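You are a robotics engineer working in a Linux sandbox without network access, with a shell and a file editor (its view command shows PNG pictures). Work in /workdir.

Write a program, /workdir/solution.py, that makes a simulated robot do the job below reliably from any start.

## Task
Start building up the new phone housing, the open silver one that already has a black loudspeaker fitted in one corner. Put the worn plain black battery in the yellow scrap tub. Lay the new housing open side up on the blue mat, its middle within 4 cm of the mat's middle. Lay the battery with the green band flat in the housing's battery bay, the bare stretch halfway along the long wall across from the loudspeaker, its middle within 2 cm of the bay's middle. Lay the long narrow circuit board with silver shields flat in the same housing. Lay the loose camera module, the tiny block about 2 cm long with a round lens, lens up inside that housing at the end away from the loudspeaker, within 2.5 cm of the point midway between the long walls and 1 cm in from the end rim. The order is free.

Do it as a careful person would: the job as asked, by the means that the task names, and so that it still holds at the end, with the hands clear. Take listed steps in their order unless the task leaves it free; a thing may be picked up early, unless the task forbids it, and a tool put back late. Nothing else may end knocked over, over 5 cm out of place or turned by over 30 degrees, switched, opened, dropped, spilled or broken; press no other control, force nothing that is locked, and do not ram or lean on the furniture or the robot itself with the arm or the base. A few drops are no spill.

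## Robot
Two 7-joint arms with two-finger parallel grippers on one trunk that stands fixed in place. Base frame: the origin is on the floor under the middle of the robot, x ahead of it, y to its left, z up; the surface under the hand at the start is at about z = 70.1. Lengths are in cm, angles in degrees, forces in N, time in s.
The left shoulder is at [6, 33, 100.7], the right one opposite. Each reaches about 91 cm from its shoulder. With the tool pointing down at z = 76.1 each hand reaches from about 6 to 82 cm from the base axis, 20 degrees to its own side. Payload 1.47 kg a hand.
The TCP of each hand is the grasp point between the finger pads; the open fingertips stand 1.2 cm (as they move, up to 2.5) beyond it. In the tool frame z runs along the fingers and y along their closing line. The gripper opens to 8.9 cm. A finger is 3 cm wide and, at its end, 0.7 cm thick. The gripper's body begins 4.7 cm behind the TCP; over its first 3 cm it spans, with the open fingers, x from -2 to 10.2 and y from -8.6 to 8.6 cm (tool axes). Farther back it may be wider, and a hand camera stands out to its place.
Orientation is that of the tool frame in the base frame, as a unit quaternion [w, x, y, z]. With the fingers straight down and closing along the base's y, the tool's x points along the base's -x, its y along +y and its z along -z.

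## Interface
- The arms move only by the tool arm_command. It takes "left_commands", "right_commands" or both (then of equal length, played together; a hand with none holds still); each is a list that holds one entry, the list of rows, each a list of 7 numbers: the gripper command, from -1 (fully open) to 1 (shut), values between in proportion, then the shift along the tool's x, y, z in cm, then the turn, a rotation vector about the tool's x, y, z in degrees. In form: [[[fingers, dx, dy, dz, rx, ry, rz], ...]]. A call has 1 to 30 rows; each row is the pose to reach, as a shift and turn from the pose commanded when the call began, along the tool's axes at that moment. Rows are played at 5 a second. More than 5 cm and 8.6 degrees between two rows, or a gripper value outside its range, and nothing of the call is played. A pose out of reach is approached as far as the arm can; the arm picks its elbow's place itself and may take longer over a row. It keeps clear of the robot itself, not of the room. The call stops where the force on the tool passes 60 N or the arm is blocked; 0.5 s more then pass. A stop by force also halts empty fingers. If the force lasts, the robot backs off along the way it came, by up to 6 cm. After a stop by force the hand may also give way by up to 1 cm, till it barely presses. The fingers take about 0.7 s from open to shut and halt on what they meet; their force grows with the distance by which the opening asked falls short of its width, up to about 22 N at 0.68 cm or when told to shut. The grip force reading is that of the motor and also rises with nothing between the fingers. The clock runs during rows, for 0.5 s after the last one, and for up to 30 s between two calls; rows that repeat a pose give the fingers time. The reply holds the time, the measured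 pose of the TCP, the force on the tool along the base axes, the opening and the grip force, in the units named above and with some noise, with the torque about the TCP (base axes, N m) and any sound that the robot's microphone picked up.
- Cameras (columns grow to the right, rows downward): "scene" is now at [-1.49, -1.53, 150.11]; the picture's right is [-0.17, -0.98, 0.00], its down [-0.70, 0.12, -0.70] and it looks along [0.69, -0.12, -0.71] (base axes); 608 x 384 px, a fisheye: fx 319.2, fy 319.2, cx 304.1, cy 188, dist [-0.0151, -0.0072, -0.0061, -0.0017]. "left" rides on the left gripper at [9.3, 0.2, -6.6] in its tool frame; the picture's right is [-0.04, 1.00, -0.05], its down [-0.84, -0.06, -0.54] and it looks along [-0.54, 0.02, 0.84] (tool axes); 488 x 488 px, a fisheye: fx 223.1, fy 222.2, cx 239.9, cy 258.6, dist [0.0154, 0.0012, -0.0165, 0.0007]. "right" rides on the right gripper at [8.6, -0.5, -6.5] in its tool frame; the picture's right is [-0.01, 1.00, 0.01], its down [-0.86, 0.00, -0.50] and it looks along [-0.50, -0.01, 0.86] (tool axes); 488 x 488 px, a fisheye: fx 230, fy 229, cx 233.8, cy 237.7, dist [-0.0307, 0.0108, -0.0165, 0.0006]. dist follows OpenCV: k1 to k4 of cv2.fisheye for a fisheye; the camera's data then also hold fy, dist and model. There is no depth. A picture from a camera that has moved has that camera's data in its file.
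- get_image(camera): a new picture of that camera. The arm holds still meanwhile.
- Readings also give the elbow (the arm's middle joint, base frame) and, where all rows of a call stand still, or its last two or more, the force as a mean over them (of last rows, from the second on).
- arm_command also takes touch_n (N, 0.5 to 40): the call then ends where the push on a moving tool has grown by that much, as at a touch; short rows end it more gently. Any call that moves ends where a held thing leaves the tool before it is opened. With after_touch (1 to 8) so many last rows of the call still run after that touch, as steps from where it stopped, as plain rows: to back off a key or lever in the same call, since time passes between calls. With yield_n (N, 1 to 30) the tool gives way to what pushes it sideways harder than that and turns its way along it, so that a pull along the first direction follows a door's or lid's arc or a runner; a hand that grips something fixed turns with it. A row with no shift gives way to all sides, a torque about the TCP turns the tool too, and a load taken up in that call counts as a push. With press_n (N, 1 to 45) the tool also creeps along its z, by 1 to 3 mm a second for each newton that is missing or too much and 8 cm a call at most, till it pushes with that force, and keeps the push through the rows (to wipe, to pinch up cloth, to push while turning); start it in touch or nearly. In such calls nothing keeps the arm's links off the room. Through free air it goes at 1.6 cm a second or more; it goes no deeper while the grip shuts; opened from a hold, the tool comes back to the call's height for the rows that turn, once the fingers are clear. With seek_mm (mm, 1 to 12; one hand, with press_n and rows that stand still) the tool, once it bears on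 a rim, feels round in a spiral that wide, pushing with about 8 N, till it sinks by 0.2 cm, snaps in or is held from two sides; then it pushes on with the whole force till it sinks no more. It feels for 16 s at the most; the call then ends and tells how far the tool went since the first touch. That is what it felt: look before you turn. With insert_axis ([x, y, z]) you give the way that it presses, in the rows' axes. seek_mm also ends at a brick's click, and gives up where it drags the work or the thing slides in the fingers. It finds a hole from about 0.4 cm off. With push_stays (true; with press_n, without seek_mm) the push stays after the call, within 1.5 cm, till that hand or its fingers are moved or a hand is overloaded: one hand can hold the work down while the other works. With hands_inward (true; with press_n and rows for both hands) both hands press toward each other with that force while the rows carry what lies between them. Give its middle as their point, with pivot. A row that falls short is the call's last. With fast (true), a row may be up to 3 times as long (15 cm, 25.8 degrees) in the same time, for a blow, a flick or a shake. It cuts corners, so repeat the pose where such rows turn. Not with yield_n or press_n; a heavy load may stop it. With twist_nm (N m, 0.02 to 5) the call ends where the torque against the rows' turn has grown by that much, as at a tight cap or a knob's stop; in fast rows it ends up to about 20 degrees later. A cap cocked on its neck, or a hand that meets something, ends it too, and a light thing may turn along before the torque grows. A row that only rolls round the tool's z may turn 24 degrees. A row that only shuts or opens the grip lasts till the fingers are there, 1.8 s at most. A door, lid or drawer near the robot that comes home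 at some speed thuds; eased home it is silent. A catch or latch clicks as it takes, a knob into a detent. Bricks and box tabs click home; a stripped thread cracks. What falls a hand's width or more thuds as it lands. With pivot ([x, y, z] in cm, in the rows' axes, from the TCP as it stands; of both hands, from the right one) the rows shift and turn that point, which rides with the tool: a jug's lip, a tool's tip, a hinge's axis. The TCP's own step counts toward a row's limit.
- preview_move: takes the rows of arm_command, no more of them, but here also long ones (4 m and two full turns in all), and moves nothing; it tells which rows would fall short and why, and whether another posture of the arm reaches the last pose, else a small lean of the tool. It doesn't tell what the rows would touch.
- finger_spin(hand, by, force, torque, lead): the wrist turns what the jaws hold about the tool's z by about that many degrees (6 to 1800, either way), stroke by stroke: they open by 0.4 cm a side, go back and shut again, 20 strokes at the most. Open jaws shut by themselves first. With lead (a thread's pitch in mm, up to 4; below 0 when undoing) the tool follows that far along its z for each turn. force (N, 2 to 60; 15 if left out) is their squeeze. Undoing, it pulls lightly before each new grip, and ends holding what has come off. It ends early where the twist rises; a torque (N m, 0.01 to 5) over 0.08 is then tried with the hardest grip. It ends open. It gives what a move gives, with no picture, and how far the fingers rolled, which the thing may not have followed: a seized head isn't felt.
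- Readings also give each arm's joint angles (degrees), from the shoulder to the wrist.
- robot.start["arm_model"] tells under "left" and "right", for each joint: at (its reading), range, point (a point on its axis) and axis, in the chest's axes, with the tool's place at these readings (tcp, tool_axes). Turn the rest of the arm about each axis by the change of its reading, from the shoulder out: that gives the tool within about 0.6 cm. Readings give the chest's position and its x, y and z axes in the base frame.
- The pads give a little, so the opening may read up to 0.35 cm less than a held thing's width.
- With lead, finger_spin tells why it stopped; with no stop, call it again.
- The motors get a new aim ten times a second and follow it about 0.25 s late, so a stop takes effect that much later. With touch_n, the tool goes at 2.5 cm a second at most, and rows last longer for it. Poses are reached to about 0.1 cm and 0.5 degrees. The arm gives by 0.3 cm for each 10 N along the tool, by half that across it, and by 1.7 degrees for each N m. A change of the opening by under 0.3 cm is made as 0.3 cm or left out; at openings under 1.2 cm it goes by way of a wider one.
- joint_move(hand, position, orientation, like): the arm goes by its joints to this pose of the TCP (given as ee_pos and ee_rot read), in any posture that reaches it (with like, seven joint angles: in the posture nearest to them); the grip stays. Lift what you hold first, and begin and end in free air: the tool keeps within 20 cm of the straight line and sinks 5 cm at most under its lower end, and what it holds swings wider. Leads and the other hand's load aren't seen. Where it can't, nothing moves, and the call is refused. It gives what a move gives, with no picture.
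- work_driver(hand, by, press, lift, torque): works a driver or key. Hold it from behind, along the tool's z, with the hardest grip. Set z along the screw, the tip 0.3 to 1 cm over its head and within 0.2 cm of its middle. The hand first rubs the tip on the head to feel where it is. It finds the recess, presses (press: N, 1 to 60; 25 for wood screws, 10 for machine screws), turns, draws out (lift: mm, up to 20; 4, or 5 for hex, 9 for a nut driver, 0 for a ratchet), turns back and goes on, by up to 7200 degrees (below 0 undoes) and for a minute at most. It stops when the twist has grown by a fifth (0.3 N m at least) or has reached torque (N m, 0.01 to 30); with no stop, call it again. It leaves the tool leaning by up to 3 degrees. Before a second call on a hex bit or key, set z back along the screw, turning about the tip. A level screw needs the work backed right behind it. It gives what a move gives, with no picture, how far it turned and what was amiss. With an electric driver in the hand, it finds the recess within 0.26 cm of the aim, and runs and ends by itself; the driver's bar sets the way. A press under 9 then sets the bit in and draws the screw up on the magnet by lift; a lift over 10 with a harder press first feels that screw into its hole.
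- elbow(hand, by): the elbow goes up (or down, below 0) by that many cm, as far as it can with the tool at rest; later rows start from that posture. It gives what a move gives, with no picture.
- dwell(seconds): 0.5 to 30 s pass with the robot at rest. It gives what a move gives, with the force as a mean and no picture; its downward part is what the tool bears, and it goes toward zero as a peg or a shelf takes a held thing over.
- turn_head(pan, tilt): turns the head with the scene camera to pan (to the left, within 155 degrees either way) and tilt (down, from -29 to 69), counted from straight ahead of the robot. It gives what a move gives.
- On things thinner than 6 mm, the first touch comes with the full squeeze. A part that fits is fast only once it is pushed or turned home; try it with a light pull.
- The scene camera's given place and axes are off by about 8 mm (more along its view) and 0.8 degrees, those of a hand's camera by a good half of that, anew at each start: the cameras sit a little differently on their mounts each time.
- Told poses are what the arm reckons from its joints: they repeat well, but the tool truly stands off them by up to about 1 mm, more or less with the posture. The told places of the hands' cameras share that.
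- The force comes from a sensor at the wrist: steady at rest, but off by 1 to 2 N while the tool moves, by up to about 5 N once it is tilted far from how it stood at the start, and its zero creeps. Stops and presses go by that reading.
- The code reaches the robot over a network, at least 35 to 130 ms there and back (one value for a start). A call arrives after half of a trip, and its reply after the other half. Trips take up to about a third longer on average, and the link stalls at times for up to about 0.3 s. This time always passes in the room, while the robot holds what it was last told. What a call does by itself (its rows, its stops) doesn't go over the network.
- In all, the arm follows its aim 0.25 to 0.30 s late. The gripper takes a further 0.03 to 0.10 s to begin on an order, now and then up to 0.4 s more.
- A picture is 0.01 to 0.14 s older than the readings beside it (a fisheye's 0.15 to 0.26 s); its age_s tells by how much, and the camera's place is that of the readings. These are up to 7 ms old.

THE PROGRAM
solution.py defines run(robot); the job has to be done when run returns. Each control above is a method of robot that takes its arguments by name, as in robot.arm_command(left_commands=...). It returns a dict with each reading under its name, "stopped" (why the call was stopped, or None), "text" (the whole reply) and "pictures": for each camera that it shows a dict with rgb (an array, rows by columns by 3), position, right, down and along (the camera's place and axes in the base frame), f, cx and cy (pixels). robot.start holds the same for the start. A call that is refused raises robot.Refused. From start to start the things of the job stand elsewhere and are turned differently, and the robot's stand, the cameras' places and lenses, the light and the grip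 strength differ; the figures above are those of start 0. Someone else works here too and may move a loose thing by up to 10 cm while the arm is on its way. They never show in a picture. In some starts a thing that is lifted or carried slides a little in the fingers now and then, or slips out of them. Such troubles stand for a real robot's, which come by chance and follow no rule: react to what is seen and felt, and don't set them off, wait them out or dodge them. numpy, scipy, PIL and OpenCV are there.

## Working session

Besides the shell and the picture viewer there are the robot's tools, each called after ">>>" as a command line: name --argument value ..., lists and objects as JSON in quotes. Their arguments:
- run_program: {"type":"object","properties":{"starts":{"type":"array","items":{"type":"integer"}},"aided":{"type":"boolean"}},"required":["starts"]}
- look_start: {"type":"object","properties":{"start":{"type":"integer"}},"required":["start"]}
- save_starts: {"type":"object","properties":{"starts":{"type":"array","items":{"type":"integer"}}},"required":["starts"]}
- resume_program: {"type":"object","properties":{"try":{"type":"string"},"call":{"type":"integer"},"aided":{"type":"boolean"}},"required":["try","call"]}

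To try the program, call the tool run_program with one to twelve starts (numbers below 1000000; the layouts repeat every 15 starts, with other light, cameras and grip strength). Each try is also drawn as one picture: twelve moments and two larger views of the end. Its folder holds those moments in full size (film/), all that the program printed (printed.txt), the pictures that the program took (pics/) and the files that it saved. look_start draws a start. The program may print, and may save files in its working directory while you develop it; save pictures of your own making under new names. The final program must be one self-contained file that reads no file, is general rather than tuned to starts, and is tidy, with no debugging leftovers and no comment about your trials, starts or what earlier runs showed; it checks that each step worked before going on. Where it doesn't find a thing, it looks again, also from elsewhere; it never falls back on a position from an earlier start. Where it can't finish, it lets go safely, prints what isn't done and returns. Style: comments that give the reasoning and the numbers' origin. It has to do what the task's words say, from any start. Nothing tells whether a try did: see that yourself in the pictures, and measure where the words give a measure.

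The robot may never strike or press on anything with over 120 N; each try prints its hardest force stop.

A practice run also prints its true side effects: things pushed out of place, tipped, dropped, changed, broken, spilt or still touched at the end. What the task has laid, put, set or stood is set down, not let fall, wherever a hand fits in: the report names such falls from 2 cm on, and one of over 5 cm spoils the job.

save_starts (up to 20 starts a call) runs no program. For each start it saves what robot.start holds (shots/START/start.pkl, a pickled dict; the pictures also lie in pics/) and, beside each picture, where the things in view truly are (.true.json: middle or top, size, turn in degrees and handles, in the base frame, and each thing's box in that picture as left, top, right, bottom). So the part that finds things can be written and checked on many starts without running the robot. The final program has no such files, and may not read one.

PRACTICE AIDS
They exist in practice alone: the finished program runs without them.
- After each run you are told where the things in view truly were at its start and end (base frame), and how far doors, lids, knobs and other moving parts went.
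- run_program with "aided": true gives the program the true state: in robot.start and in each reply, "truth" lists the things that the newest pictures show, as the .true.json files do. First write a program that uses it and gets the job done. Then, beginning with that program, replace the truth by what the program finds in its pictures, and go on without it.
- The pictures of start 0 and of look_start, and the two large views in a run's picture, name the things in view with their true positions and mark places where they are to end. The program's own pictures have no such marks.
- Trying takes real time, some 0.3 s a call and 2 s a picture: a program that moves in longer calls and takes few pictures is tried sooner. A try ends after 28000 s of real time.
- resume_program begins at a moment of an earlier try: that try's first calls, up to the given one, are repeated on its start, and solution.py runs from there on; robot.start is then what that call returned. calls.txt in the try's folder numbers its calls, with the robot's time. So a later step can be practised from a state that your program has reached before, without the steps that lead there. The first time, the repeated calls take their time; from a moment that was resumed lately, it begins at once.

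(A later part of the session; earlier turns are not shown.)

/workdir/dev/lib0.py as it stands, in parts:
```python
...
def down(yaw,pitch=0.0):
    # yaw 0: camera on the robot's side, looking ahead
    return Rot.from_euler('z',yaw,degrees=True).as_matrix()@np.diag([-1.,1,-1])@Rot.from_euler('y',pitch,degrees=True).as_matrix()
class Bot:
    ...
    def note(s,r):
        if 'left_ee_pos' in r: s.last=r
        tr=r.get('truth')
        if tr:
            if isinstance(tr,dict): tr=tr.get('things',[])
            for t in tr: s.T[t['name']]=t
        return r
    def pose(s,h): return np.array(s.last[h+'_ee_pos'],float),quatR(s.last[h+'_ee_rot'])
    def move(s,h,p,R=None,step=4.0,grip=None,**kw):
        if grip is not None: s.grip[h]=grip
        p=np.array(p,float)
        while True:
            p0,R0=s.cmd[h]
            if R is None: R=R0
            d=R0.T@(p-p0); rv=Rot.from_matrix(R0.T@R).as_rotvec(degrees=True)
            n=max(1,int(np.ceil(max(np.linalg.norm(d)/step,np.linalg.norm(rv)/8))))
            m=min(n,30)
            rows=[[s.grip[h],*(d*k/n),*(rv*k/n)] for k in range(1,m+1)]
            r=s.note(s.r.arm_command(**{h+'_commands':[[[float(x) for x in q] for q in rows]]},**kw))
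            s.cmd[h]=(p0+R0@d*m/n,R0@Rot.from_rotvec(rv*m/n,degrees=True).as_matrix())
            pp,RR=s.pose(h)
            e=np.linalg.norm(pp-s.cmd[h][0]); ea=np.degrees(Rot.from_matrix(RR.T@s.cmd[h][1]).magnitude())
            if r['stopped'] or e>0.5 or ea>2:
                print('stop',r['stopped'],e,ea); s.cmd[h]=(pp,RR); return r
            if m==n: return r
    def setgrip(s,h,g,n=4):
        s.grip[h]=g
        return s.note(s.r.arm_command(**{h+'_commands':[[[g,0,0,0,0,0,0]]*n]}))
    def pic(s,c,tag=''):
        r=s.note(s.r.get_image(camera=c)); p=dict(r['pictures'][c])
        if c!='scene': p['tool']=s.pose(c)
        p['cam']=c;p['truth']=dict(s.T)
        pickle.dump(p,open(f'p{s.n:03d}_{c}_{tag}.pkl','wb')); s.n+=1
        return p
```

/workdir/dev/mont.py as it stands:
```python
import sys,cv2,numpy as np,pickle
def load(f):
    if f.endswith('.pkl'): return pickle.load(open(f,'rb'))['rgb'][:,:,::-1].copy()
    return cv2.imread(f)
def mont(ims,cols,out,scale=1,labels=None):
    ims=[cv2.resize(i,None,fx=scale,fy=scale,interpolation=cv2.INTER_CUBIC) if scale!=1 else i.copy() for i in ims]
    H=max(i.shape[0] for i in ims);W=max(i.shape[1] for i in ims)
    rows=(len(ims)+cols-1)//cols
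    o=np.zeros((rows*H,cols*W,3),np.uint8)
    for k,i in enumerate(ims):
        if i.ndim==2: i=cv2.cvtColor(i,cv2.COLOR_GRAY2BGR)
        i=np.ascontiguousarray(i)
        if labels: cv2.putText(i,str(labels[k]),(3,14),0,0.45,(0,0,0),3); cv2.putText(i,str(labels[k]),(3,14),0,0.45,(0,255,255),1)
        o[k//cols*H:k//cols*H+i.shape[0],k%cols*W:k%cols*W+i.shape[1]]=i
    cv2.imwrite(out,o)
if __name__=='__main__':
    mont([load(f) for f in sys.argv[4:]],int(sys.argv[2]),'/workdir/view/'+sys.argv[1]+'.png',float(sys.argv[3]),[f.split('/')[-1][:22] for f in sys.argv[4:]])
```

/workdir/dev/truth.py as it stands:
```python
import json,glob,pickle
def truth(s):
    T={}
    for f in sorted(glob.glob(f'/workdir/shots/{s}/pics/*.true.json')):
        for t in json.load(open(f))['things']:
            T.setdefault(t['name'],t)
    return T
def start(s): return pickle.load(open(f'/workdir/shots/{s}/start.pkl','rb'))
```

```bash
cd /workdir/dev; python3 -c "
from truth import *
import os
for s in sorted(int(x) for x in os.listdir('../shots')):
    T=truth(s); d=start(s); m=T.get('camera module')
    print(s,[round(x) for x in d['left_ee_pos']],[round(x) for x in d['left_joint angles']],[round(x) for x in d['right_ee_pos']],[round(x) for x in d['right_joint angles']],m and (m['size'],m['yaw'],m['tilt']))
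A={}
for s in sorted(int(x) for x in os.listdir('../shots')):
    for n,t in truth(s).items(): A[n]=t.get('size')
print(A)
"
```

```text
0 [55, 33, 93] [106, -44, -89, 113, -46, 74, -147] [46, -6, 103] [29, 1, 5, 106, 0, 73, -146] ([0.9, 1.9, 0.6], 130.0, 0)
1 [47, 26, 95] [91, -36, -70, 128, -36, 70, -141] [57, -12, 95] [-26, 28, 58, 97, -25, 69, -142] ([0.9, 1.9, 0.5], -85.0, 0)
2 [46, 27, 101] [90, -42, -62, 122, -37, 83, -140] [62, -12, 95] [-19, 38, 56, 84, -31, 75, -141] ([0.9, 1.7, 0.5], -75.0, 0)
3 [44, 29, 100] [19, -18, -11, 129, -4, 68, -170] [46, -5, 98] [23, 4, 13, 111, -1, 65, -144] None
4 [43, 17, 102] [52, -16, -25, 123, -7, 72, -150] [43, -17, 102] [66, -19, -38, 124, -12, 72, -146] None
5 [47, 25, 100] [93, -38, -66, 121, -35, 79, -140] [45, -11, 98] [27, -5, 2, 121, 0, 64, -151] None
6 [49, 22, 94] [13, -3, 2, 125, 0, 58, -165] [55, -31, 100] [110, -50, -79, 104, -49, 89, -142] ([0.9, 1.8, 0.5], -81.0, 0)
7 [48, 38, 103] [78, -36, -66, 115, -33, 83, -158] [45, -12, 101] [35, -6, -6, 117, -1, 69, -150] None
8 [44, 30, 100] [-93, 52, 120, 126, -43, 87, -138] [46, -5, 97] [29, 3, 6, 113, 0, 63, -145] ([0.8, 1.7, 0.6], 114.0, 0)
9 [42, 33, 102] [-62, -39, 48, 130, 28, 80, 153] [46, -5, 100] [29, 2, 5, 109, 0, 70, -145] None
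10 [41, 21, 102] [71, -29, -43, 127, -20, 76, -143] [61, -21, 93] [-39, 37, 66, 95, -36, 72, -145] ([0.9, 1.8, 0.6], 99.0, 0)
11 [46, 31, 98] [-58, -23, 53, 128, 20, 68, 166] [46, -5, 96] [23, 4, 12, 113, -1, 63, -144] ([1.0, 2.0, 0.5], 105.0, 0)
12 [44, 16, 104] [50, -14, -23, 119, -6, 74, -151] [54, -24, 96] [-65, 28, 88, 112, -30, 69, -146] ([0.9, 1.9, 0.6], 88.0, 0)
13 [47, 23, 100] [48, -13, -31, 123, -7, 68, -160] [61, -19, 93] [-34, 34, 62, 96, -32, 70, -145] ([0.8, 1.7, 0.5], 98.0, 0)
14 [41, 22, 103] [70, -32, -42, 127, -21, 79, -143] [55, -13, 95] [-21, 19, 50, 103, -16, 65, -146] ([0.9, 1.8, 0.5], -41.0, 0)
15 [43, 31, 104] [59, -32, -44, 126, -22, 79, -156] [58, -16, 96] [-38, 31, 70, 99, -31, 72, -141] ([0.9, 1.9, 0.6], 130.0, 0)
16 [46, 33, 103] [-91, 55, 120, 120, -46, 94, -140] [45, -12, 101] [36, -7, -6, 118, -1, 69, -151] None
17 [48, 36, 103] [-60, -19, 49, 118, 15, 75, 163] [63, -13, 92] [-10, 33, 40, 86, -22, 68, -147] ([0.9, 1.7, 0.5], -75.0, 0)
18 [53, 37, 92] [95, -32, -90, 120, -36, 65, -158] [46, -5, 96] [23, 3, 12, 114, -1, 63, -145] ([0.9, 1.8, 0.5], -50.0, 0)
19 [46, 27, 97] [87, -40, -66, 128, -37, 74, -141] [47, -20, 96] [99, -30, -72, 124, -30, 69, -139] ([0.9, 1.9, 0.6], -82.0, 0)
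20 [45, 22, 104] [74, -23, -49, 120, -18, 77, -148] [42, -18, 103] [66, -22, -38, 123, -14, 75, -146] None
21 [43, 17, 101] [51, -15, -25, 125, -7, 69, -151] [43, -17, 100] [67, -17, -38, 125, -11, 69, -146] None
22 [54, 38, 97] [95, -26, -90, 112, -28, 70, -164] [46, -8, 99] [26, -1, 7, 114, 0, 67, -148] ([0.9, 1.7, 0.6], -56.0, 0)
23 [40, 23, 104] [52, -28, -28, 128, -13, 78, -151] [46, -5, 95] [28, 4, 7, 115, 0, 62, -145] ([0.8, 1.7, 0.6], 114.0, 0)
24 [40, 43, 98] [-55, -28, 34, 137, 16, 68, 150] [46, -7, 102] [26, 0, 7, 108, 0, 72, -146] None
25 [47, 25, 96] [93, -35, -70, 125, -35, 72, -141] [49, -18, 96] [111, -32, -80, 119, -34, 71, -135] ([0.9, 1.8, 0.6], 99.0, 0)
26 [44, 27, 104] [76, -36, -51, 123, -28, 82, -146] [45, -9, 103] [28, -3, 3, 110, 0, 73, -149] None
27 [43, 16, 104] [51, -15, -24, 118, -6, 76, -150] [57, -22, 95] [-50, 30, 74, 104, -30, 70, -146] ([0.9, 1.9, 0.6], 88.0, 0)
28 [44, 30, 100] [84, -46, -61, 127, -40, 82, -140] [45, -12, 99] [34, -6, -5, 120, 0, 66, -151] None
29 [50, 28, 93] [-78, 45, 100, 122, -47, 74, -138] [45, -9, 101] [25, -3, 6, 113, 0, 69, -149] ([0.9, 1.8, 0.5], -41.0, 0)
30 [41, 22, 104] [70, -32, -42, 127, -21, 79, -143] [46, -7, 102] [30, -1, 3, 108, 0, 72, -147] None
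35 [47, 25, 99] [93, -36, -68, 122, -34, 76, -140] [43, -18, 100] [66, -20, -39, 126, -13, 70, -146] None
37 [54, 34, 93] [-105, -23, 97, 117, 25, 62, 160] [54, -13, 96] [-13, 12, 39, 106, -8, 64, -151] ([0.9, 1.7, 0.6], -56.0, 0)
39 [41, 32, 104] [-58, -39, 45, 128, 26, 83, 156] [46, -2, 99] [33, 7, 6, 104, -1, 69, -142] None
50 [46, 25, 98] [50, -16, -36, 129, -10, 65, -160] [48, -11, 99] [22, 0, 6, 112, 0, 68, -152] None
52 [36, 29, 94] [55, -44, -42, 150, -30, 69, -146] [45, -11, 99] [34, -6, -4, 119, 0, 66, -150] None
54 [48, 38, 101] [-65, -17, 53, 120, 14, 71, 162] [46, -5, 103] [29, 2, 6, 104, 0, 74, -145] ([0.9, 1.9, 0.5], -51.0, 0)
65 [42, 19, 104] [83, -29, -50, 121, -22, 80, -138] [47, -17, 100] [102, -26, -70, 118, -26, 73, -138] None
67 [53, 40, 98] [-3, 0, -5, 115, 0, 65, 172] [45, -12, 103] [44, -8, -14, 114, -2, 73, -150] None
69 [40, 40, 93] [-55, -30, 41, 144, 22, 61, 151] [46, -2, 101] [28, 6, 11, 102, -1, 72, -141] ([0.9, 1.9, 0.5], -51.0, 0)
{'worn phone battery': [4.2, 10.0, 0.3], 'scrap tub': [8.3, 13.5], 'new phone housing': [7.8, 15.8, 0.7], 'blue silicone mat': [45.5, 30.0, 0.5], 'new phone battery': [4.2, 10.0, 0.3], 'new housing battery bay': [4.6, 10.8], 'logic board': [3.5, 10.0, 0.3], 'camera module': [0.9, 1.9, 0.5], 'new housing bracket seat': [3.0, 2.6], 'tool case lid': None, 'bamboo probe stick': [0.5, 0.5, 9.5], 'small red and white brush': [0.8, 0.8, 9.3], 'faceted silver screwdriver': [1.1, 1.1, 11.6], 'clear tool case': [9.8, 17.6, 1.9], 'cracked loudspeaker': [2.5, 4.6, 0.4], 'new loudspeaker': [2.5, 4.6, 0.4], 'teal screwdriver': [1.1, 1.1, 11.6], 'yellow scrap tub': [8.0, 13.6, 4.8], 'cable bracket': [2.5, 1.9, 0.2], 'alcohol damper pot': [5.2, 5.2, 3.0], 'new charging board': [4.4, 1.3, 0.4], 'tweezer leg': None, 'brass screwdriver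 with a blue ring': [1.0, 1.0, 11.6], 'curved tweezers': [12.0, 1.6, 0.4], 'faceted driver swivel cap': None, 'blue ringed driver swivel cap': None, 'vibration motor': [2.6, 0.9, 0.3], 'brass screwdriver with a black ring': [1.0, 1.0, 11.6], 'pale green cable tie': [0.6, 0.5, 18.0]}
```

```bash
cd /workdir; cat >> dev/lib0.py <<'E'
def Rquat(R):
    q=Rot.from_matrix(R).as_quat(); return [float(q[3]),float(q[0]),float(q[1]),float(q[2])]
def extra(r): return [l for l in r['text'].split('\n') if not l.startswith(('left_','right_','chest','head','t:'))]
def jm(b,h,p,R,like):
    r=b.note(b.r.joint_move(hand=h,position=[float(x) for x in p],orientation=Rquat(R),like=[float(x) for x in like]))
    b.cmd[h]=(np.array(p,float),R)
    print('jm',h,r[h+'_ee_pos'],r[h+'_joint angles'],r['t'],r['stopped'],extra(r)); return r
E
cat dev/lib0.py > solution.py; cat >> solution.py <<'E'
def run(robot):
    b=Bot(robot)
    for h,sg in (('left',1),('right',-1)):
        p,R=b.pose(h)
        r=b.move(h,[45,sg*25,103],R); print(h,r[h+'_joint angles'],extra(r))
    for h,sg in (('left',1),('right',-1)):
        try: jm(b,h,[42,sg*30,103],down(180),[0,-10,0,115,0,75,0])
        except robot.Refused as e: print('refused',e)
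    b.note(robot.turn_head(pan=0,tilt=52)); b.pic('scene');b.pic('left');b.pic('right')
    r=robot.preview_move(left_commands=[[[-1,-20,0,25,0,0,0],[-1,-40,0,25,0,0,0]]]); print({k:v for k,v in r.items() if k!='truth'})
    r=robot.preview_move(left_commands=[[[-1,-20,0,25,0,0,0]]]); print({k:v for k,v in r.items() if k!='truth'})
E
```

```text
(no output)
```

>>> run_program --starts '[8,9,12,6,25,37]' --aided true

```text
start 8: the program ran to its end; ended at 13 s after 10 calls; force stops 0; side effects: none; picture: runs/004_start8/film.png
truly, at the start (base frame, cm): worn phone battery middle [44.2, 1.9, 71.4], turned 91.0 degrees; scrap tub top [63.8, -28.8, 71.4], turned -44.0 degrees; new phone housing middle [36.8, 30.1, 74.3], turned -84.0 degrees; blue silicone mat middle [41.4, 14.4, 71.2], turned -90.0 degrees; new phone battery middle [85.7, -7.3, 71.1], turned -63.0 degrees; new housing battery bay top [36.1, 31.3, 74.0], turned -84.0 degrees; logic board middle [64.1, -1.9, 71.1], turned 54.0 degrees; camera module middle [53.4, 22.7, 71.5], turned 114.0 degrees; new housing bracket seat top [43.5, 31.2, 74.0], turned -84.0 degrees; brass screwdriver with a blue ring middle [39.7, -4.0, 71.9], turned -76.0 degrees; tool case lid middle [38.0, 29.5, 73.8], turned to -0.0 degrees (shut 0.0, open 178.0); cable bracket middle [53.3, 1.6, 71.3], turned -77.0 degrees; blue ringed driver swivel cap middle [33.7, -5.5, 71.9], turned to 0.0 degrees (shut 0.0, open 360.0); tweezer leg middle [31.9, -7.1, 71.8], turned to -0.0 degrees (shut 0.0, open 3.0); bamboo probe stick middle [41.5, 26.6, 71.6], turned 96.0 degrees; small red and white brush middle [41.7, 25.9, 71.8], turned 95.0 degrees
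truly, at the end (base frame, cm): worn phone battery middle [44.2, 1.9, 71.4], turned 91.0 degrees; scrap tub top [63.8, -28.8, 71.4], turned -44.0 degrees; new phone housing middle [36.8, 30.1, 74.3], turned -84.0 degrees; blue silicone mat middle [41.4, 14.4, 71.2], turned -90.0 degrees; new phone battery middle [85.7, -7.3, 71.1], turned -63.0 degrees; new housing battery bay top [36.1, 31.3, 74.0], turned -84.0 degrees; logic board middle [64.1, -1.9, 71.1], turned 54.0 degrees; camera module middle [53.4, 22.7, 71.5], turned 114.0 degrees; new housing bracket seat top [43.5, 31.2, 74.0], turned -84.0 degrees; tool case lid middle [38.0, 29.5, 73.8], turned to -0.0 degrees (shut 0.0, open 178.0); cracked loudspeaker middle [31.7, 27.2, 74.2], turned -84.0 degrees; teal screwdriver middle [39.9, 30.3, 71.9], turned -75.0 degrees; new charging board middle [29.7, 30.4, 74.2], turned -84.0 degrees; faceted silver screwdriver middle [38.8, 28.3, 71.9], turned -80.0 degrees; small red and white brush middle [41.7, 25.9, 71.8], turned 95.0 degrees; clear tool case middle [38.0, 29.6, 72.2], turned -86.0 degrees
truly, parts that move: tool case lid turns from 0 (shut) to 178 (open) degrees: -0 at the start, -0 to -0 on the way, -0 at the end; blue ringed driver swivel cap turns from 0 (shut) to 360 (open) degrees: 0 at the start, 0 to 0 on the way, 0 at the end; tweezer leg turns from 0 (shut) to 3 (open) degrees: -0 at the start, -0 to -0 on the way, -0 at the end
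left [-84.8, 46.1, 119.4, 119.7, -39.0, 87.9, -134.0] ["left joints allow a turn about the tool's z of: [60.0, -340.0]"]
right [18.3, -15.6, -5.9, 122.6, -1.6, 72.9, -166.9] ["right joints allow a turn about the tool's z of: [360.0, -10.0]"]
jm left [41.97, 29.96, 103.0] [1.5, -22.9, 2.8, 128.9, 1.2, 73.9, 3.7] 7.4 None []
jm right [41.96, -30.01, 103.02] [4.2, -23.0, 0.5, 129.1, 0.1, 73.8, 4.6] 11.5 None []
{'stopped': None, 'text': "left hand would fall short: row 1, 2 (row 1: the arm would meet the robot's body; short by 1.7 cm and 0.0 degrees; no clear posture reaches the last pose from here)", 'left hand would fall short': "row 1, 2 (row 1: the arm would meet the robot's body; short by 1.7 cm and 0.0 degrees; no clear posture reaches the last pose from here)", 'pictures': {}}
{'stopped': None, 'text': "left hand would fall short: row 1 (row 1: the arm would meet the robot's body; short by 1.7 cm and 0.0 degrees; another posture of the arm reaches the last pose)", 'left hand would fall short': "row 1 (row 1: the arm would meet the robot's body; short by 1.7 cm and 0.0 degrees; another posture of the arm reaches the last pose)", 'pictures': {}}

start 9: the program ran to its end; ended at 14 s after 10 calls; force stops 0; side effects: none; picture: runs/004_start9/film.png
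truly, at the start (base frame, cm): worn phone battery middle [49.9, 6.8, 71.4], turned -116.0 degrees; scrap tub top [66.3, -18.0, 71.4], turned 158.0 degrees; new phone housing middle [40.1, 34.8, 74.4], turned -77.0 degrees; blue silicone mat middle [46.5, 18.9, 71.2], turned -87.0 degrees; new phone battery middle [69.9, 2.7, 71.2], turned -87.0 degrees; new housing battery bay top [39.3, 36.0, 74.2], turned -77.0 degrees; logic board middle [71.6, 9.4, 71.1], turned 103.0 degrees; new housing bracket seat top [46.7, 36.8, 74.2], turned -77.0 degrees; tool case lid middle [41.4, 34.4, 73.9], turned to -0.0 degrees (shut 0.0, open 178.0); cracked loudspeaker middle [35.5, 31.4, 74.3], turned -77.0 degrees; new charging board middle [33.1, 34.3, 74.4], turned -77.0 degrees; brass screwdriver with a blue ring middle [45.7, 0.4, 72.0], turned -73.0 degrees; faceted silver screwdriver middle [42.4, 33.3, 72.1], turned -73.0 degrees; clear tool case middle [41.4, 34.5, 72.3], turned -78.0 degrees; tweezer leg middle [38.1, -3.0, 71.8], turned to -0.0 degrees (shut 0.0, open 3.0); small red and white brush middle [45.5, 31.3, 71.9], turned 102.0 degrees
truly, at the end (base frame, cm): worn phone battery middle [49.9, 6.8, 71.4], turned -116.0 degrees; scrap tub top [66.3, -18.0, 71.4], turned 158.0 degrees; new phone housing middle [40.1, 34.8, 74.4], turned -77.0 degrees; blue silicone mat middle [46.5, 18.9, 71.2], turned -87.0 degrees; new phone battery middle [69.9, 2.7, 71.2], turned -87.0 degrees; new housing battery bay top [39.3, 36.0, 74.2], turned -77.0 degrees; logic board middle [71.6, 9.4, 71.1], turned 103.0 degrees; camera module middle [58.2, 28.6, 71.5], turned -51.0 degrees; new housing bracket seat top [46.7, 36.8, 74.2], turned -77.0 degrees; tool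 case lid middle [41.4, 34.4, 73.9], turned to -0.0 degrees (shut 0.0, open 178.0); cracked loudspeaker middle [35.5, 31.4, 74.3], turned -77.0 degrees; new charging board middle [33.1, 34.3, 74.4], turned -77.0 degrees; faceted silver screwdriver middle [42.4, 33.3, 72.1], turned -73.0 degrees; small red and white brush middle [45.5, 31.3, 71.9], turned 102.0 degrees; teal screwdriver middle [43.2, 35.4, 72.1], turned -68.0 degrees; clear tool case middle [41.4, 34.5, 72.3], turned -78.0 degrees
truly, parts that move: tool case lid turns from 0 (shut) to 178 (open) degrees: -0 at the start, -0 to -0 on the way, -0 at the end; tweezer leg turns from 0 (shut) to 3 (open) degrees: -0 at the start, -0 to -0 on the way, -0 at the end; faceted driver swivel cap turns from 0 (shut) to 360 (open) degrees: 0 at the start, 0 to 0 on the way, 0 at the end
left [-62.6, -36.4, 57.9, 120.8, 30.4, 81.9, 164.7] ["left joints allow a turn about the tool's z of: [360.0, -40.0]"]
right [19.2, -15.6, -6.7, 122.5, -1.9, 73.0, -166.7] ["right joints allow a turn about the tool's z of: [350.0, -10.0]"]
jm left [42.04, 30.0, 103.01] [1.3, -22.8, 2.9, 128.9, 1.1, 73.9, 3.7] 7.5 None []
jm right [41.96, -29.98, 103.01] [4.9, -22.9, 0.0, 129.0, -0.1, 73.8, 4.8] 12.4 None []
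{'stopped': None, 'text': 'left hand would fall short: row 1, 2 (row 1: joint 4 at its end (1 is at the shoulder); short by 1.2 cm and 0.0 degrees; no clear posture reaches the last pose from here)', 'left hand would fall short': 'row 1, 2 (row 1: joint 4 at its end (1 is at the shoulder); short by 1.2 cm and 0.0 degrees; no clear posture reaches the last pose from here)', 'pictures': {}}
{'stopped': None, 'text': 'left hand would fall short: row 1 (row 1: joint 4 at its end (1 is at the shoulder); short by 1.2 cm and 0.0 degrees; another posture of the arm reaches the last pose)', 'left hand would fall short': 'row 1 (row 1: joint 4 at its end (1 is at the shoulder); short by 1.2 cm and 0.0 degrees; another posture of the arm reaches the last pose)', 'pictures': {}}

start 12: the program ran to its end; ended at 12 s after 10 calls; force stops 0; side effects: none; picture: runs/004_start12/film.png
truly, at the start (base frame, cm): worn phone battery middle [54.1, -9.3, 71.6], turned 104.0 degrees; scrap tub top [58.8, -33.9, 71.6], turned 80.0 degrees; new phone housing middle [48.1, 19.6, 74.6], turned -88.0 degrees; blue silicone mat middle [52.3, 3.2, 71.5], turned -97.0 degrees; new phone battery middle [66.0, -26.4, 71.4], turned -94.0 degrees; new housing battery bay top [47.5, 20.9, 74.4], turned -88.0 degrees; logic board middle [82.3, 2.5, 71.3], turned 97.0 degrees; camera module middle [65.6, 9.4, 71.8], turned 88.0 degrees; new housing bracket seat top [54.9, 20.3, 74.4], turned -88.0 degrees; yellow scrap tub middle [58.8, -33.9, 73.6], turned 80.0 degrees; brass screwdriver with a blue ring middle [48.2, -14.8, 72.2], turned -83.0 degrees; blue ringed driver swivel cap middle [42.0, -15.5, 72.2], turned to 0.0 degrees (shut 0.0, open 360.0); tweezer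 leg middle [40.1, -16.9, 72.0], turned to -0.0 degrees (shut 0.0, open 3.0); curved tweezers middle [41.0, -17.0, 71.7], turned -31.0 degrees; cable bracket middle [62.4, -11.1, 71.6], turned -85.0 degrees; cracked loudspeaker middle [42.9, 17.1, 74.5], turned -88.0 degrees
truly, at the end (base frame, cm): worn phone battery middle [54.1, -9.3, 71.6], turned 104.0 degrees; scrap tub top [58.8, -33.9, 71.6], turned 80.0 degrees; new phone housing middle [48.1, 19.6, 74.6], turned -88.0 degrees; blue silicone mat middle [52.3, 3.2, 71.5], turned -97.0 degrees; new phone battery middle [66.0, -26.4, 71.4], turned -94.0 degrees; new housing battery bay top [47.5, 20.9, 74.4], turned -88.0 degrees; logic board middle [82.3, 2.5, 71.3], turned 97.0 degrees; camera module middle [65.6, 9.4, 71.8], turned 88.0 degrees; new housing bracket seat top [54.9, 20.3, 74.4], turned -88.0 degrees; new charging board middle [41.1, 20.4, 74.6], turned -88.0 degrees; cracked loudspeaker middle [42.9, 17.1, 74.5], turned -88.0 degrees; tool case lid middle [49.2, 18.9, 74.1], turned to -0.0 degrees (shut 0.0, open 178.0); clear tool case middle [49.2, 19.0, 72.5], turned -89.0 degrees; tweezer leg middle [40.1, -16.9, 72.0], turned to -0.0 degrees (shut 0.0, open 3.0); faceted silver screwdriver middle [50.0, 17.7, 72.3], turned -83.0 degrees; curved tweezers middle [41.0, -17.0, 71.7], turned -31.0 degrees
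truly, parts that move: blue ringed driver swivel cap turns from 0 (shut) to 360 (open) degrees: 0 at the start, 0 to 0 on the way, 0 at the end; tweezer leg turns from 0 (shut) to 3 (open) degrees: -0 at the start, -0 to -0 on the way, -0 at the end; tool case lid turns from 0 (shut) to 178 (open) degrees: -0 at the start, -0 to -0 on the way, -0 at the end; faceted driver swivel cap turns from 0 (shut) to 360 (open) degrees: 0 at the start, 0 to 0 on the way, 0 at the end
left [44.7, -18.3, -28.8, 122.8, -9.2, 73.5, -160.9] ["left joints allow a turn about the tool's z of: [60.0, -350.0]"]
right [-95.1, 36.2, 122.7, 121.3, -30.2, 81.2, -141.6] ["right joints allow a turn about the tool's z of: [340.0, -60.0]"]
jm left [42.0, 30.05, 102.95] [5.7, -22.8, -0.9, 129.0, -0.3, 73.8, 4.9] 6.5 None []
jm right [41.99, -30.01, 102.97] [1.9, -22.9, 2.4, 129.1, 1.0, 73.7, 3.6] 10.2 None []
{'stopped': None, 'text': 'left hand would fall short: row 1, 2 (row 1: joint 4 at its end (1 is at the shoulder); short by 1.2 cm and 0.0 degrees; no clear posture reaches the last pose from here)', 'left hand would fall short': 'row 1, 2 (row 1: joint 4 at its end (1 is at the shoulder); short by 1.2 cm and 0.0 degrees; no clear posture reaches the last pose from here)', 'pictures': {}}
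{'stopped': None, 'text': 'left hand would fall short: row 1 (row 1: joint 4 at its end (1 is at the shoulder); short by 1.2 cm and 0.0 degrees; another posture of the arm reaches the last pose)', 'left hand would fall short': 'row 1 (row 1: joint 4 at its end (1 is at the shoulder); short by 1.2 cm and 0.0 degrees; another posture of the arm reaches the last pose)', 'pictures': {}}

start 6: the program ran to its end; ended at 12 s after 10 calls; force stops 0; side effects: none; picture: runs/004_start6/film.png
truly, at the start (base frame, cm): worn phone battery middle [47.2, -12.7, 70.2], turned 91.0 degrees; scrap tub top [56.2, -38.3, 70.2], turned 60.0 degrees; new phone housing middle [42.2, 17.6, 73.2], turned -87.0 degrees; blue silicone mat middle [46.0, 0.0, 70.0], turned -99.0 degrees; new phone battery middle [68.3, -13.9, 69.9], turned -110.0 degrees; new housing battery bay top [41.6, 18.9, 73.0], turned -87.0 degrees; logic board middle [70.4, -3.2, 69.9], turned -119.0 degrees; camera module middle [59.4, 5.7, 70.3], turned -81.0 degrees; new housing bracket seat top [49.0, 18.4, 73.0], turned -87.0 degrees; tool case lid middle [43.4, 16.9, 72.7], turned to -0.0 degrees (shut 0.0, open 178.0); teal screwdriver middle [45.4, 17.6, 70.9], turned -78.0 degrees; clear tool case middle [43.4, 17.0, 71.1], turned -88.0 degrees; faceted silver screwdriver middle [44.2, 15.7, 70.8], turned -82.0 degrees; bamboo probe stick middle [46.8, 13.9, 70.5], turned 94.0 degrees; small red and white brush middle [47.0, 13.2, 70.6], turned 92.0 degrees; cracked loudspeaker middle [37.1, 15.0, 73.1], turned -87.0 degrees
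truly, at the end (base frame, cm): worn phone battery middle [47.2, -12.7, 70.2], turned 91.0 degrees; scrap tub top [56.2, -38.3, 70.2], turned 60.0 degrees; new phone housing middle [42.2, 17.6, 73.2], turned -87.0 degrees; blue silicone mat middle [46.0, 0.0, 70.0], turned -99.0 degrees; new phone battery middle [68.3, -13.9, 69.9], turned -110.0 degrees; new housing battery bay top [41.6, 18.9, 73.0], turned -87.0 degrees; logic board middle [70.4, -3.2, 69.9], turned -119.0 degrees; camera module middle [59.4, 5.7, 70.3], turned -81.0 degrees; new housing bracket seat top [49.0, 18.4, 73.0], turned -87.0 degrees; new charging board middle [35.2, 18.3, 73.1], turned -87.0 degrees; tool case lid middle [43.4, 16.9, 72.7], turned to -0.0 degrees (shut 0.0, open 178.0); cracked loudspeaker middle [37.1, 15.0, 73.1], turned -87.0 degrees; brass screwdriver with a blue ring middle [41.2, -17.9, 70.7], turned -85.0 degrees; clear tool case middle [43.4, 17.0, 71.1], turned -88.0 degrees; blue ringed driver swivel cap middle [35.0, -18.4, 70.7], turned to 0.0 degrees (shut 0.0, open 360.0); tweezer leg middle [33.0, -19.6, 70.6], turned to -0.0 degrees (shut 0.0, open 3.0)
truly, parts that move: tool case lid turns from 0 (shut) to 178 (open) degrees: -0 at the start, -0 to -0 on the way, -0 at the end; blue ringed driver swivel cap turns from 0 (shut) to 360 (open) degrees: 0 at the start, 0 to 0 on the way, 0 at the end; tweezer leg turns from 0 (shut) to 3 (open) degrees: -0 at the start, -0 to -0 on the way, -0 at the end
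left [11.7, -15.8, -0.1, 123.0, 0.0, 72.7, -168.4] ["left joints allow a turn about the tool's z of: [10.0, -360.0]"]
right [98.4, -50.6, -60.5, 119.4, -42.3, 91.0, -130.9] ["right joints allow a turn about the tool's z of: [340.0, -60.0]"]
jm left [42.03, 30.02, 102.96] [3.5, -22.8, 1.1, 129.0, 0.4, 73.8, 4.5] 6.9 None []
jm right [41.95, -30.0, 102.98] [5.3, -23.0, -0.3, 129.1, -0.3, 73.8, 5.1] 10.4 None []
{'stopped': None, 'text': 'left hand would fall short: row 1, 2 (row 1: joint 4 at its end (1 is at the shoulder); short by 1.2 cm and 0.0 degrees; no clear posture reaches the last pose from here)', 'left hand would fall short': 'row 1, 2 (row 1: joint 4 at its end (1 is at the shoulder); short by 1.2 cm and 0.0 degrees; no clear posture reaches the last pose from here)', 'pictures': {}}
{'stopped': None, 'text': 'left hand would fall short: row 1 (row 1: joint 4 at its end (1 is at the shoulder); short by 1.2 cm and 0.0 degrees; another posture of the arm reaches the last pose)', 'left hand would fall short': 'row 1 (row 1: joint 4 at its end (1 is at the shoulder); short by 1.2 cm and 0.0 degrees; another posture of the arm reaches the last pose)', 'pictures': {}}

start 25: the program ran to its end; ended at 11 s after 10 calls; force stops 0; side effects: none; picture: runs/004_start25/film.png
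truly, at the start (base frame, cm): worn phone battery middle [55.2, -8.8, 71.3], turned -93.0 degrees; scrap tub top [73.7, -31.9, 71.3], turned 69.0 degrees; new phone housing middle [49.8, 21.8, 74.3], turned -89.0 degrees; blue silicone mat middle [53.3, 3.6, 71.1], turned -97.0 degrees; new phone battery middle [76.8, -6.9, 71.1], turned -82.0 degrees; new housing battery bay top [49.1, 23.1, 74.1], turned -89.0 degrees; logic board middle [76.2, 0.5, 71.0], turned -133.0 degrees; camera module middle [66.1, 10.4, 71.4], turned 99.0 degrees; new housing bracket seat top [56.5, 22.3, 74.1], turned -89.0 degrees; new charging board middle [42.7, 22.7, 74.3], turned -89.0 degrees; cracked loudspeaker middle [44.5, 19.4, 74.2], turned -89.0 degrees; tool case lid middle [50.9, 21.0, 73.8], turned to -0.0 degrees (shut 0.0, open 178.0); brass screwdriver with a blue ring middle [49.3, -14.4, 71.8], turned -83.0 degrees; faceted driver swivel cap middle [45.4, 19.3, 71.9], turned to 0.0 degrees (shut 0.0, open 360.0); blue ringed driver swivel cap middle [43.1, -15.2, 71.8], turned to 0.0 degrees (shut 0.0, open 360.0); clear tool case middle [50.9, 21.1, 72.2], turned -91.0 degrees
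truly, at the end (base frame, cm): worn phone battery middle [55.2, -8.8, 71.3], turned -93.0 degrees; scrap tub top [73.7, -31.9, 71.3], turned 69.0 degrees; new phone housing middle [49.8, 21.8, 74.3], turned -89.0 degrees; blue silicone mat middle [53.3, 3.6, 71.1], turned -97.0 degrees; new phone battery middle [76.8, -6.9, 71.1], turned -82.0 degrees; new housing battery bay top [49.1, 23.1, 74.1], turned -89.0 degrees; logic board middle [76.2, 0.5, 71.0], turned -133.0 degrees; camera module middle [66.1, 10.4, 71.4], turned 99.0 degrees; new housing bracket seat top [56.5, 22.3, 74.1], turned -89.0 degrees; new charging board middle [42.7, 22.7, 74.3], turned -89.0 degrees; cracked loudspeaker middle [44.5, 19.4, 74.2], turned -89.0 degrees; tool case lid middle [50.9, 21.0, 73.8], turned to -0.0 degrees (shut 0.0, open 178.0); clear tool case middle [50.9, 21.1, 72.2], turned -91.0 degrees; faceted silver screwdriver middle [51.6, 19.8, 72.0], turned -85.0 degrees; tweezer leg middle [41.2, -16.6, 71.7], turned to -0.0 degrees (shut 0.0, open 3.0); curved tweezers middle [42.1, -16.7, 71.4], turned -30.0 degrees
truly, parts that move: tool case lid turns from 0 (shut) to 178 (open) degrees: -0 at the start, -0 to -0 on the way, -0 at the end; faceted driver swivel cap turns from 0 (shut) to 360 (open) degrees: 0 at the start, 0 to 0 on the way, 0 at the end; blue ringed driver swivel cap turns from 0 (shut) to 360 (open) degrees: 0 at the start, 0 to 0 on the way, 0 at the end; tweezer leg turns from 0 (shut) to 3 (open) degrees: -0 at the start, -0 to -0 on the way, -0 at the end
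left [87.0, -37.5, -58.3, 120.9, -31.5, 82.2, -140.3] ["left joints allow a turn about the tool's z of: [60.0, -340.0]"]
right [89.9, -40.8, -59.1, 120.7, -34.3, 84.0, -138.0] ["right joints allow a turn about the tool's z of: [340.0, -60.0]"]
jm left [42.02, 29.97, 103.03] [1.9, -22.7, 2.4, 128.7, 1.0, 74.1, 3.9] 5.8 None []
jm right [42.01, -30.0, 103.03] [5.8, -22.7, -0.8, 128.8, -0.5, 74.1, 5.3] 9.3 None []
{'stopped': None, 'text': 'left hand would fall short: row 1, 2 (row 1: joint 4 at its end (1 is at the shoulder); short by 1.2 cm and 0.0 degrees; no clear posture reaches the last pose from here)', 'left hand would fall short': 'row 1, 2 (row 1: joint 4 at its end (1 is at the shoulder); short by 1.2 cm and 0.0 degrees; no clear posture reaches the last pose from here)', 'pictures': {}}
{'stopped': None, 'text': 'left hand would fall short: row 1 (row 1: joint 4 at its end (1 is at the shoulder); short by 1.2 cm and 0.0 degrees; another posture of the arm reaches the last pose)', 'left hand would fall short': 'row 1 (row 1: joint 4 at its end (1 is at the shoulder); short by 1.2 cm and 0.0 degrees; another posture of the arm reaches the last pose)', 'pictures': {}}

start 37: the program ran to its end; ended at 13 s after 10 calls; force stops 0; side effects: none; picture: runs/004_start37/film.png
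truly, at the start (base frame, cm): worn phone battery middle [55.0, 0.7, 70.8], turned 83.0 degrees; scrap tub top [78.2, -28.6, 70.7], turned 9.0 degrees; new phone housing middle [46.3, 28.8, 73.8], turned -77.0 degrees; blue silicone mat middle [52.2, 12.8, 70.6], turned -89.0 degrees; new phone battery middle [78.9, 4.2, 70.5], turned -93.0 degrees; new housing battery bay top [45.4, 29.9, 73.5], turned -77.0 degrees; logic board middle [77.9, 15.3, 70.5], turned 128.0 degrees; camera module middle [64.0, 21.0, 70.9], turned -56.0 degrees; new housing bracket seat top [52.8, 30.6, 73.6], turned -77.0 degrees; tool case lid middle [47.5, 28.3, 73.2], turned to -0.0 degrees (shut 0.0, open 178.0); bamboo probe stick middle [51.4, 25.9, 71.1], turned 103.0 degrees; clear tool case middle [47.5, 28.4, 71.7], turned -79.0 degrees; faceted silver screwdriver middle [48.5, 27.2, 71.4], turned -73.0 degrees; small red and white brush middle [51.6, 25.2, 71.2], turned 102.0 degrees; cracked loudspeaker middle [41.6, 25.3, 73.7], turned -77.0 degrees; new charging board middle [39.2, 28.2, 73.7], turned -77.0 degrees
truly, at the end (base frame, cm): worn phone battery middle [55.0, 0.7, 70.8], turned 83.0 degrees; scrap tub top [78.2, -28.6, 70.7], turned 9.0 degrees; new phone housing middle [46.3, 28.8, 73.8], turned -77.0 degrees; blue silicone mat middle [52.2, 12.8, 70.6], turned -89.0 degrees; new phone battery middle [78.9, 4.2, 70.5], turned -93.0 degrees; new housing battery bay top [45.4, 29.9, 73.5], turned -77.0 degrees; logic board middle [77.9, 15.3, 70.5], turned 128.0 degrees; camera module middle [64.0, 21.0, 70.9], turned -56.0 degrees; new housing bracket seat top [52.8, 30.6, 73.6], turned -77.0 degrees; new charging board middle [39.2, 28.2, 73.7], turned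 -77.0 degrees; cracked loudspeaker middle [41.6, 25.3, 73.7], turned -77.0 degrees; tool case lid middle [47.5, 28.3, 73.2], turned to -0.0 degrees (shut 0.0, open 178.0); faceted driver swivel cap middle [42.5, 25.4, 71.4], turned to 0.0 degrees (shut 0.0, open 360.0); faceted silver screwdriver middle [48.5, 27.2, 71.4], turned -73.0 degrees; teal screwdriver middle [49.4, 29.3, 71.4], turned -69.0 degrees; clear tool case middle [47.5, 28.4, 71.7], turned -79.0 degrees
truly, parts that move: tool case lid turns from 0 (shut) to 178 (open) degrees: -0 at the start, -0 to -0 on the way, -0 at the end; blue ringed driver swivel cap turns from 0 (shut) to 360 (open) degrees: 0 at the start, 0 to 0 on the way, 0 at the end; tweezer leg turns from 0 (shut) to 3 (open) degrees: -0 at the start, -0 to -0 on the way, -0 at the end; faceted driver swivel cap turns from 0 (shut) to 360 (open) degrees: 0 at the start, 0 to 0 on the way, 0 at the end
left [-63.7, -37.9, 58.2, 121.1, 31.7, 82.2, 163.5] ["left joints allow a turn about the tool's z of: [360.0, -40.0]"]
right [-17.8, -17.7, 25.7, 122.7, 8.0, 73.4, -175.5] ["right joints allow a turn about the tool's z of: [360.0, 0.0]"]
jm left [42.01, 30.04, 102.99] [4.9, -23.0, -0.2, 129.1, -0.1, 73.6, 4.7] 7.0 None []
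jm right [41.96, -30.05, 102.98] [4.6, -22.9, 0.2, 129.0, -0.1, 73.9, 4.5] 11.3 None []
{'stopped': None, 'text': 'left hand would fall short: row 1, 2 (row 1: joint 4 at its end (1 is at the shoulder); short by 1.2 cm and 0.0 degrees; no clear posture reaches the last pose from here)', 'left hand would fall short': 'row 1, 2 (row 1: joint 4 at its end (1 is at the shoulder); short by 1.2 cm and 0.0 degrees; no clear posture reaches the last pose from here)', 'pictures': {}}
{'stopped': None, 'text': 'left hand would fall short: row 1 (row 1: joint 4 at its end (1 is at the shoulder); short by 1.2 cm and 0.0 degrees; another posture of the arm reaches the last pose)', 'left hand would fall short': 'row 1 (row 1: joint 4 at its end (1 is at the shoulder); short by 1.2 cm and 0.0 degrees; another posture of the arm reaches the last pose)', 'pictures': {}}
```

```bash
cd /workdir/runs; python3 ../dev/mont.py a 3 1 004_start8/p00* 004_start12/p00*
```

```text
(no output)
```

View /workdir/view/a.png

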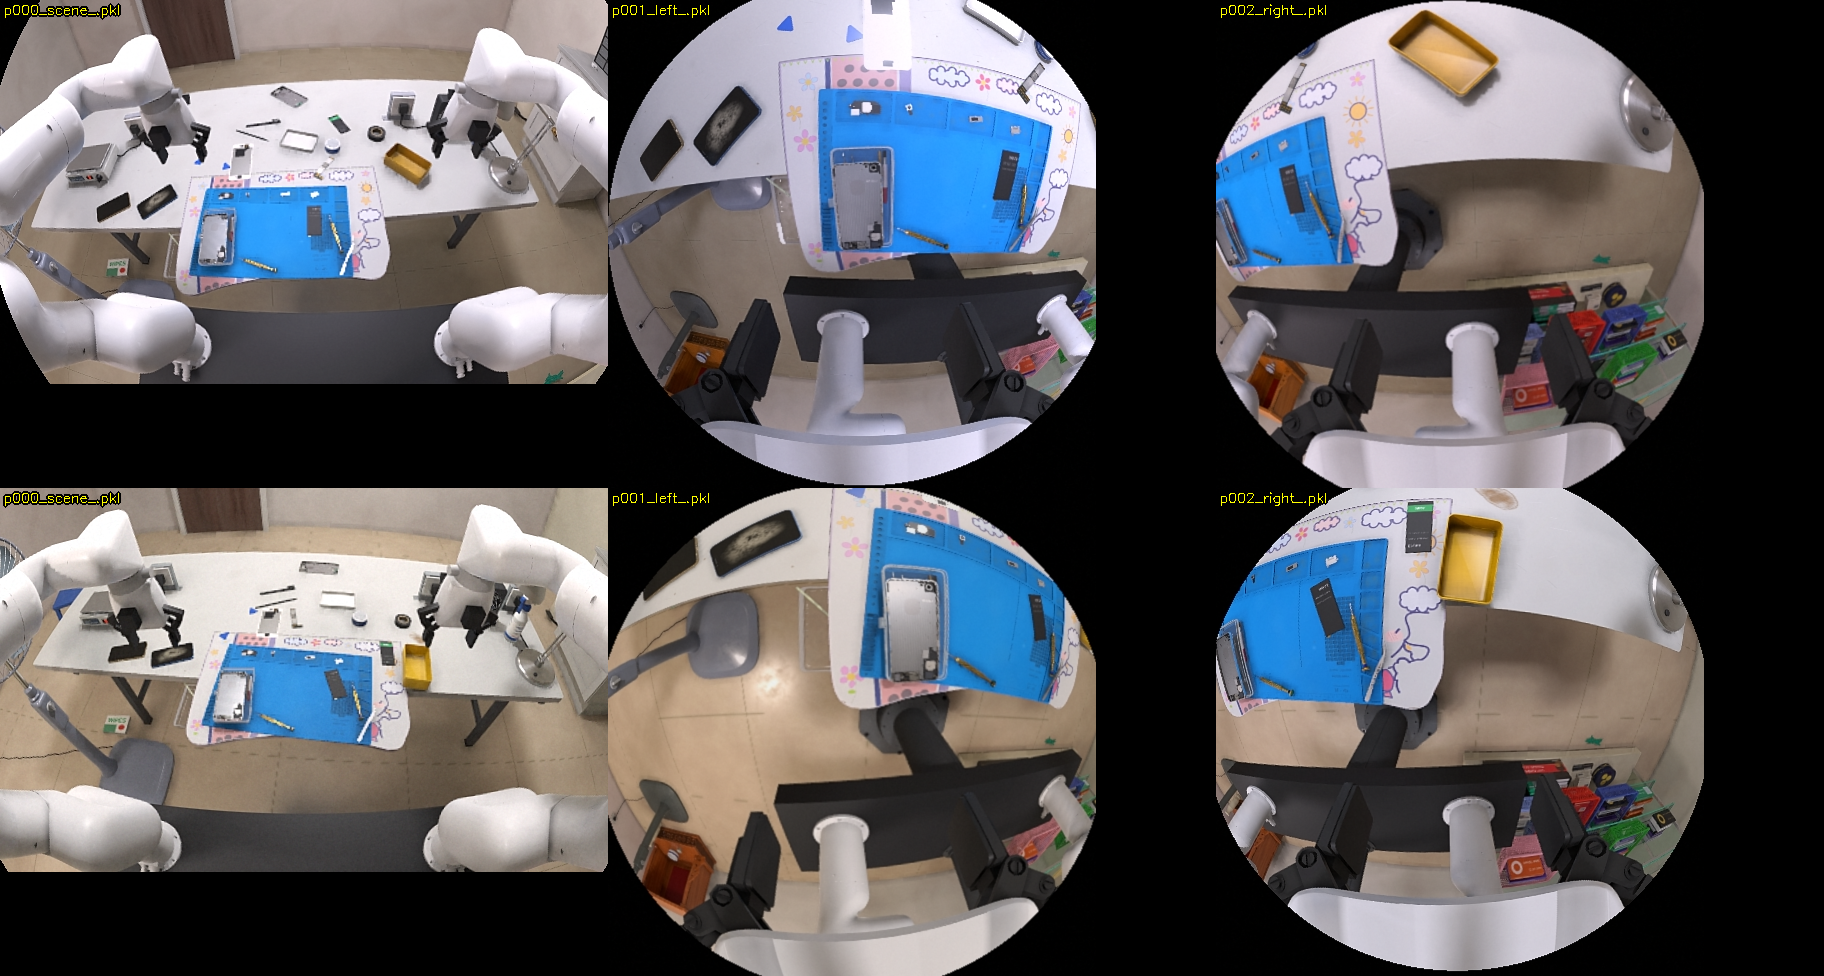

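```bash
cd /workdir; cat >> dev/lib0.py <<'E'
def aim(hd,lean=0.): return Rot.from_euler('z',hd,degrees=True).as_matrix()@np.diag([1.,-1,-1])@Rot.from_euler('y',lean,degrees=True).as_matrix()
SH={'left':np.array([6,33,100.7]),'right':np.array([6,-33,100.7])}
def stretch(h,p,R):
    d=p-24.7*R[:,2]-SH[h]; a=d@R[:,2]; return np.hypot(a,np.linalg.norm(d-a*R[:,2])-7.6)
CAM=np.array([9,0,-6.6])
LOG=open('log.txt','w')
def log(*a): print(*a,file=LOG,flush=True)
def view(b,h,c,hd,lean,tag):
    c=np.array(c,float)
    while True:
        R=aim(hd,lean); p=c-R@CAM
        if stretch(h,p,R)<63.5 or lean>45: break
        lean+=3
    r=b.move(h,p,R); log(tag,h,p.round(1),hd,lean,round(stretch(h,p,R),1),r[h+'_joint angles'],[e for e in extra(r) if 'allow' not in e])
    b.setgrip(h,b.grip[h],1)
    return b.pic(h,tag)
def park(b,robot):
    for h,sg in (('left',1),('right',-1)):
        b.move(h,[45,sg*25,103],b.pose(h)[1])
    for h,sg in (('left',1),('right',-1)):
        r=b.note(b.r.joint_move(hand=h,position=[42,sg*33,103],orientation=Rquat(aim(0)),like=[0,-20,0,125,0,75,0])); b.cmd[h]=(np.array([42.,sg*33,103]),aim(0))
E
cat dev/lib0.py > solution.py; cat >> solution.py <<'E'
def run(robot):
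    b=Bot(robot); park(b,robot)
    b.note(robot.turn_head(pan=0,tilt=52)); robot.dwell(seconds=0.5); b.pic('scene')
    t=b.T['blue silicone mat']; M=np.array(t['centre'])
    for h,sg,names in (('left',1,['new phone housing','camera module','logic board']),('right',-1,['worn phone battery','new phone battery','scrap tub'])):
        for u,v,z,hd,lean in [(0,15,28,-10,25),(24,12,27,-10,35),(10,8,22,55,5),(10,0,24,-80,10),(6,10,22,-140,0)]:
            view(b,h,M+[u,sg*v,z],sg*hd,lean,'cal')
        view(b,h,M+[26,0,26],-sg*20,35,'cal')
        for name in names:
            t=b.T[name]; c=np.array(t.get('centre',t.get('top')))
            rad=np.degrees(np.arctan2(*(c-SH[h])[[1,0]]))
            hd=(t['yaw']+90-rad+90)%180-90+rad
            tag=name.replace(' ','_')
            if name=='scrap tub':
                view(b,h,c+[-3,0,27],rad,30,tag); view(b,h,c+[-10,7,25],rad,25,tag)
            else:
                view(b,h,c+[0,0,20],rad,15,tag)
                view(b,h,c+[0,0,14],hd,0,tag)
                view(b,h,c+[-4,0,21],rad,15,tag)
        b.move(h,[42,sg*33,103],aim(0))
    if abs(M[0]-53.7)<0.05:
        for h,sg in (('left',1),('right',-1)):
            b.move(h,M+[0,0,8],aim(-sg*20))
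            for g in (-1,-.9,-.75,-.5,-.25,0,.25,.5,.75,1):
                b.setgrip(h,g); b.move(h,M+[0,0,3.2])
                r=b.move(h,M+[0,0,0.5],step=0.1,touch_n=3)
                r2=b.note(robot.dwell(seconds=0.5))
                log(h,g,r[h+'_opening'],r[h+'_grip_force'],r[h+'_ee_pos'],r[h+'_ft_force'],r2[h+'_ee_pos'],r2[h+'_ft_force'],r['stopped'],[e for e in extra(r) if 'allow' not in e])
                if g in (-1,0,.5,1): b.pic(h,'touch')
                b.move(h,M+[0,0,4])
            b.move(h,M+[0,0,15]);b.move(h,[42,sg*33,103],aim(0))
E
sed -i "s/print('stop',r/log('stop',r/" solution.py dev/lib0.py
```

```text
(no output)
```

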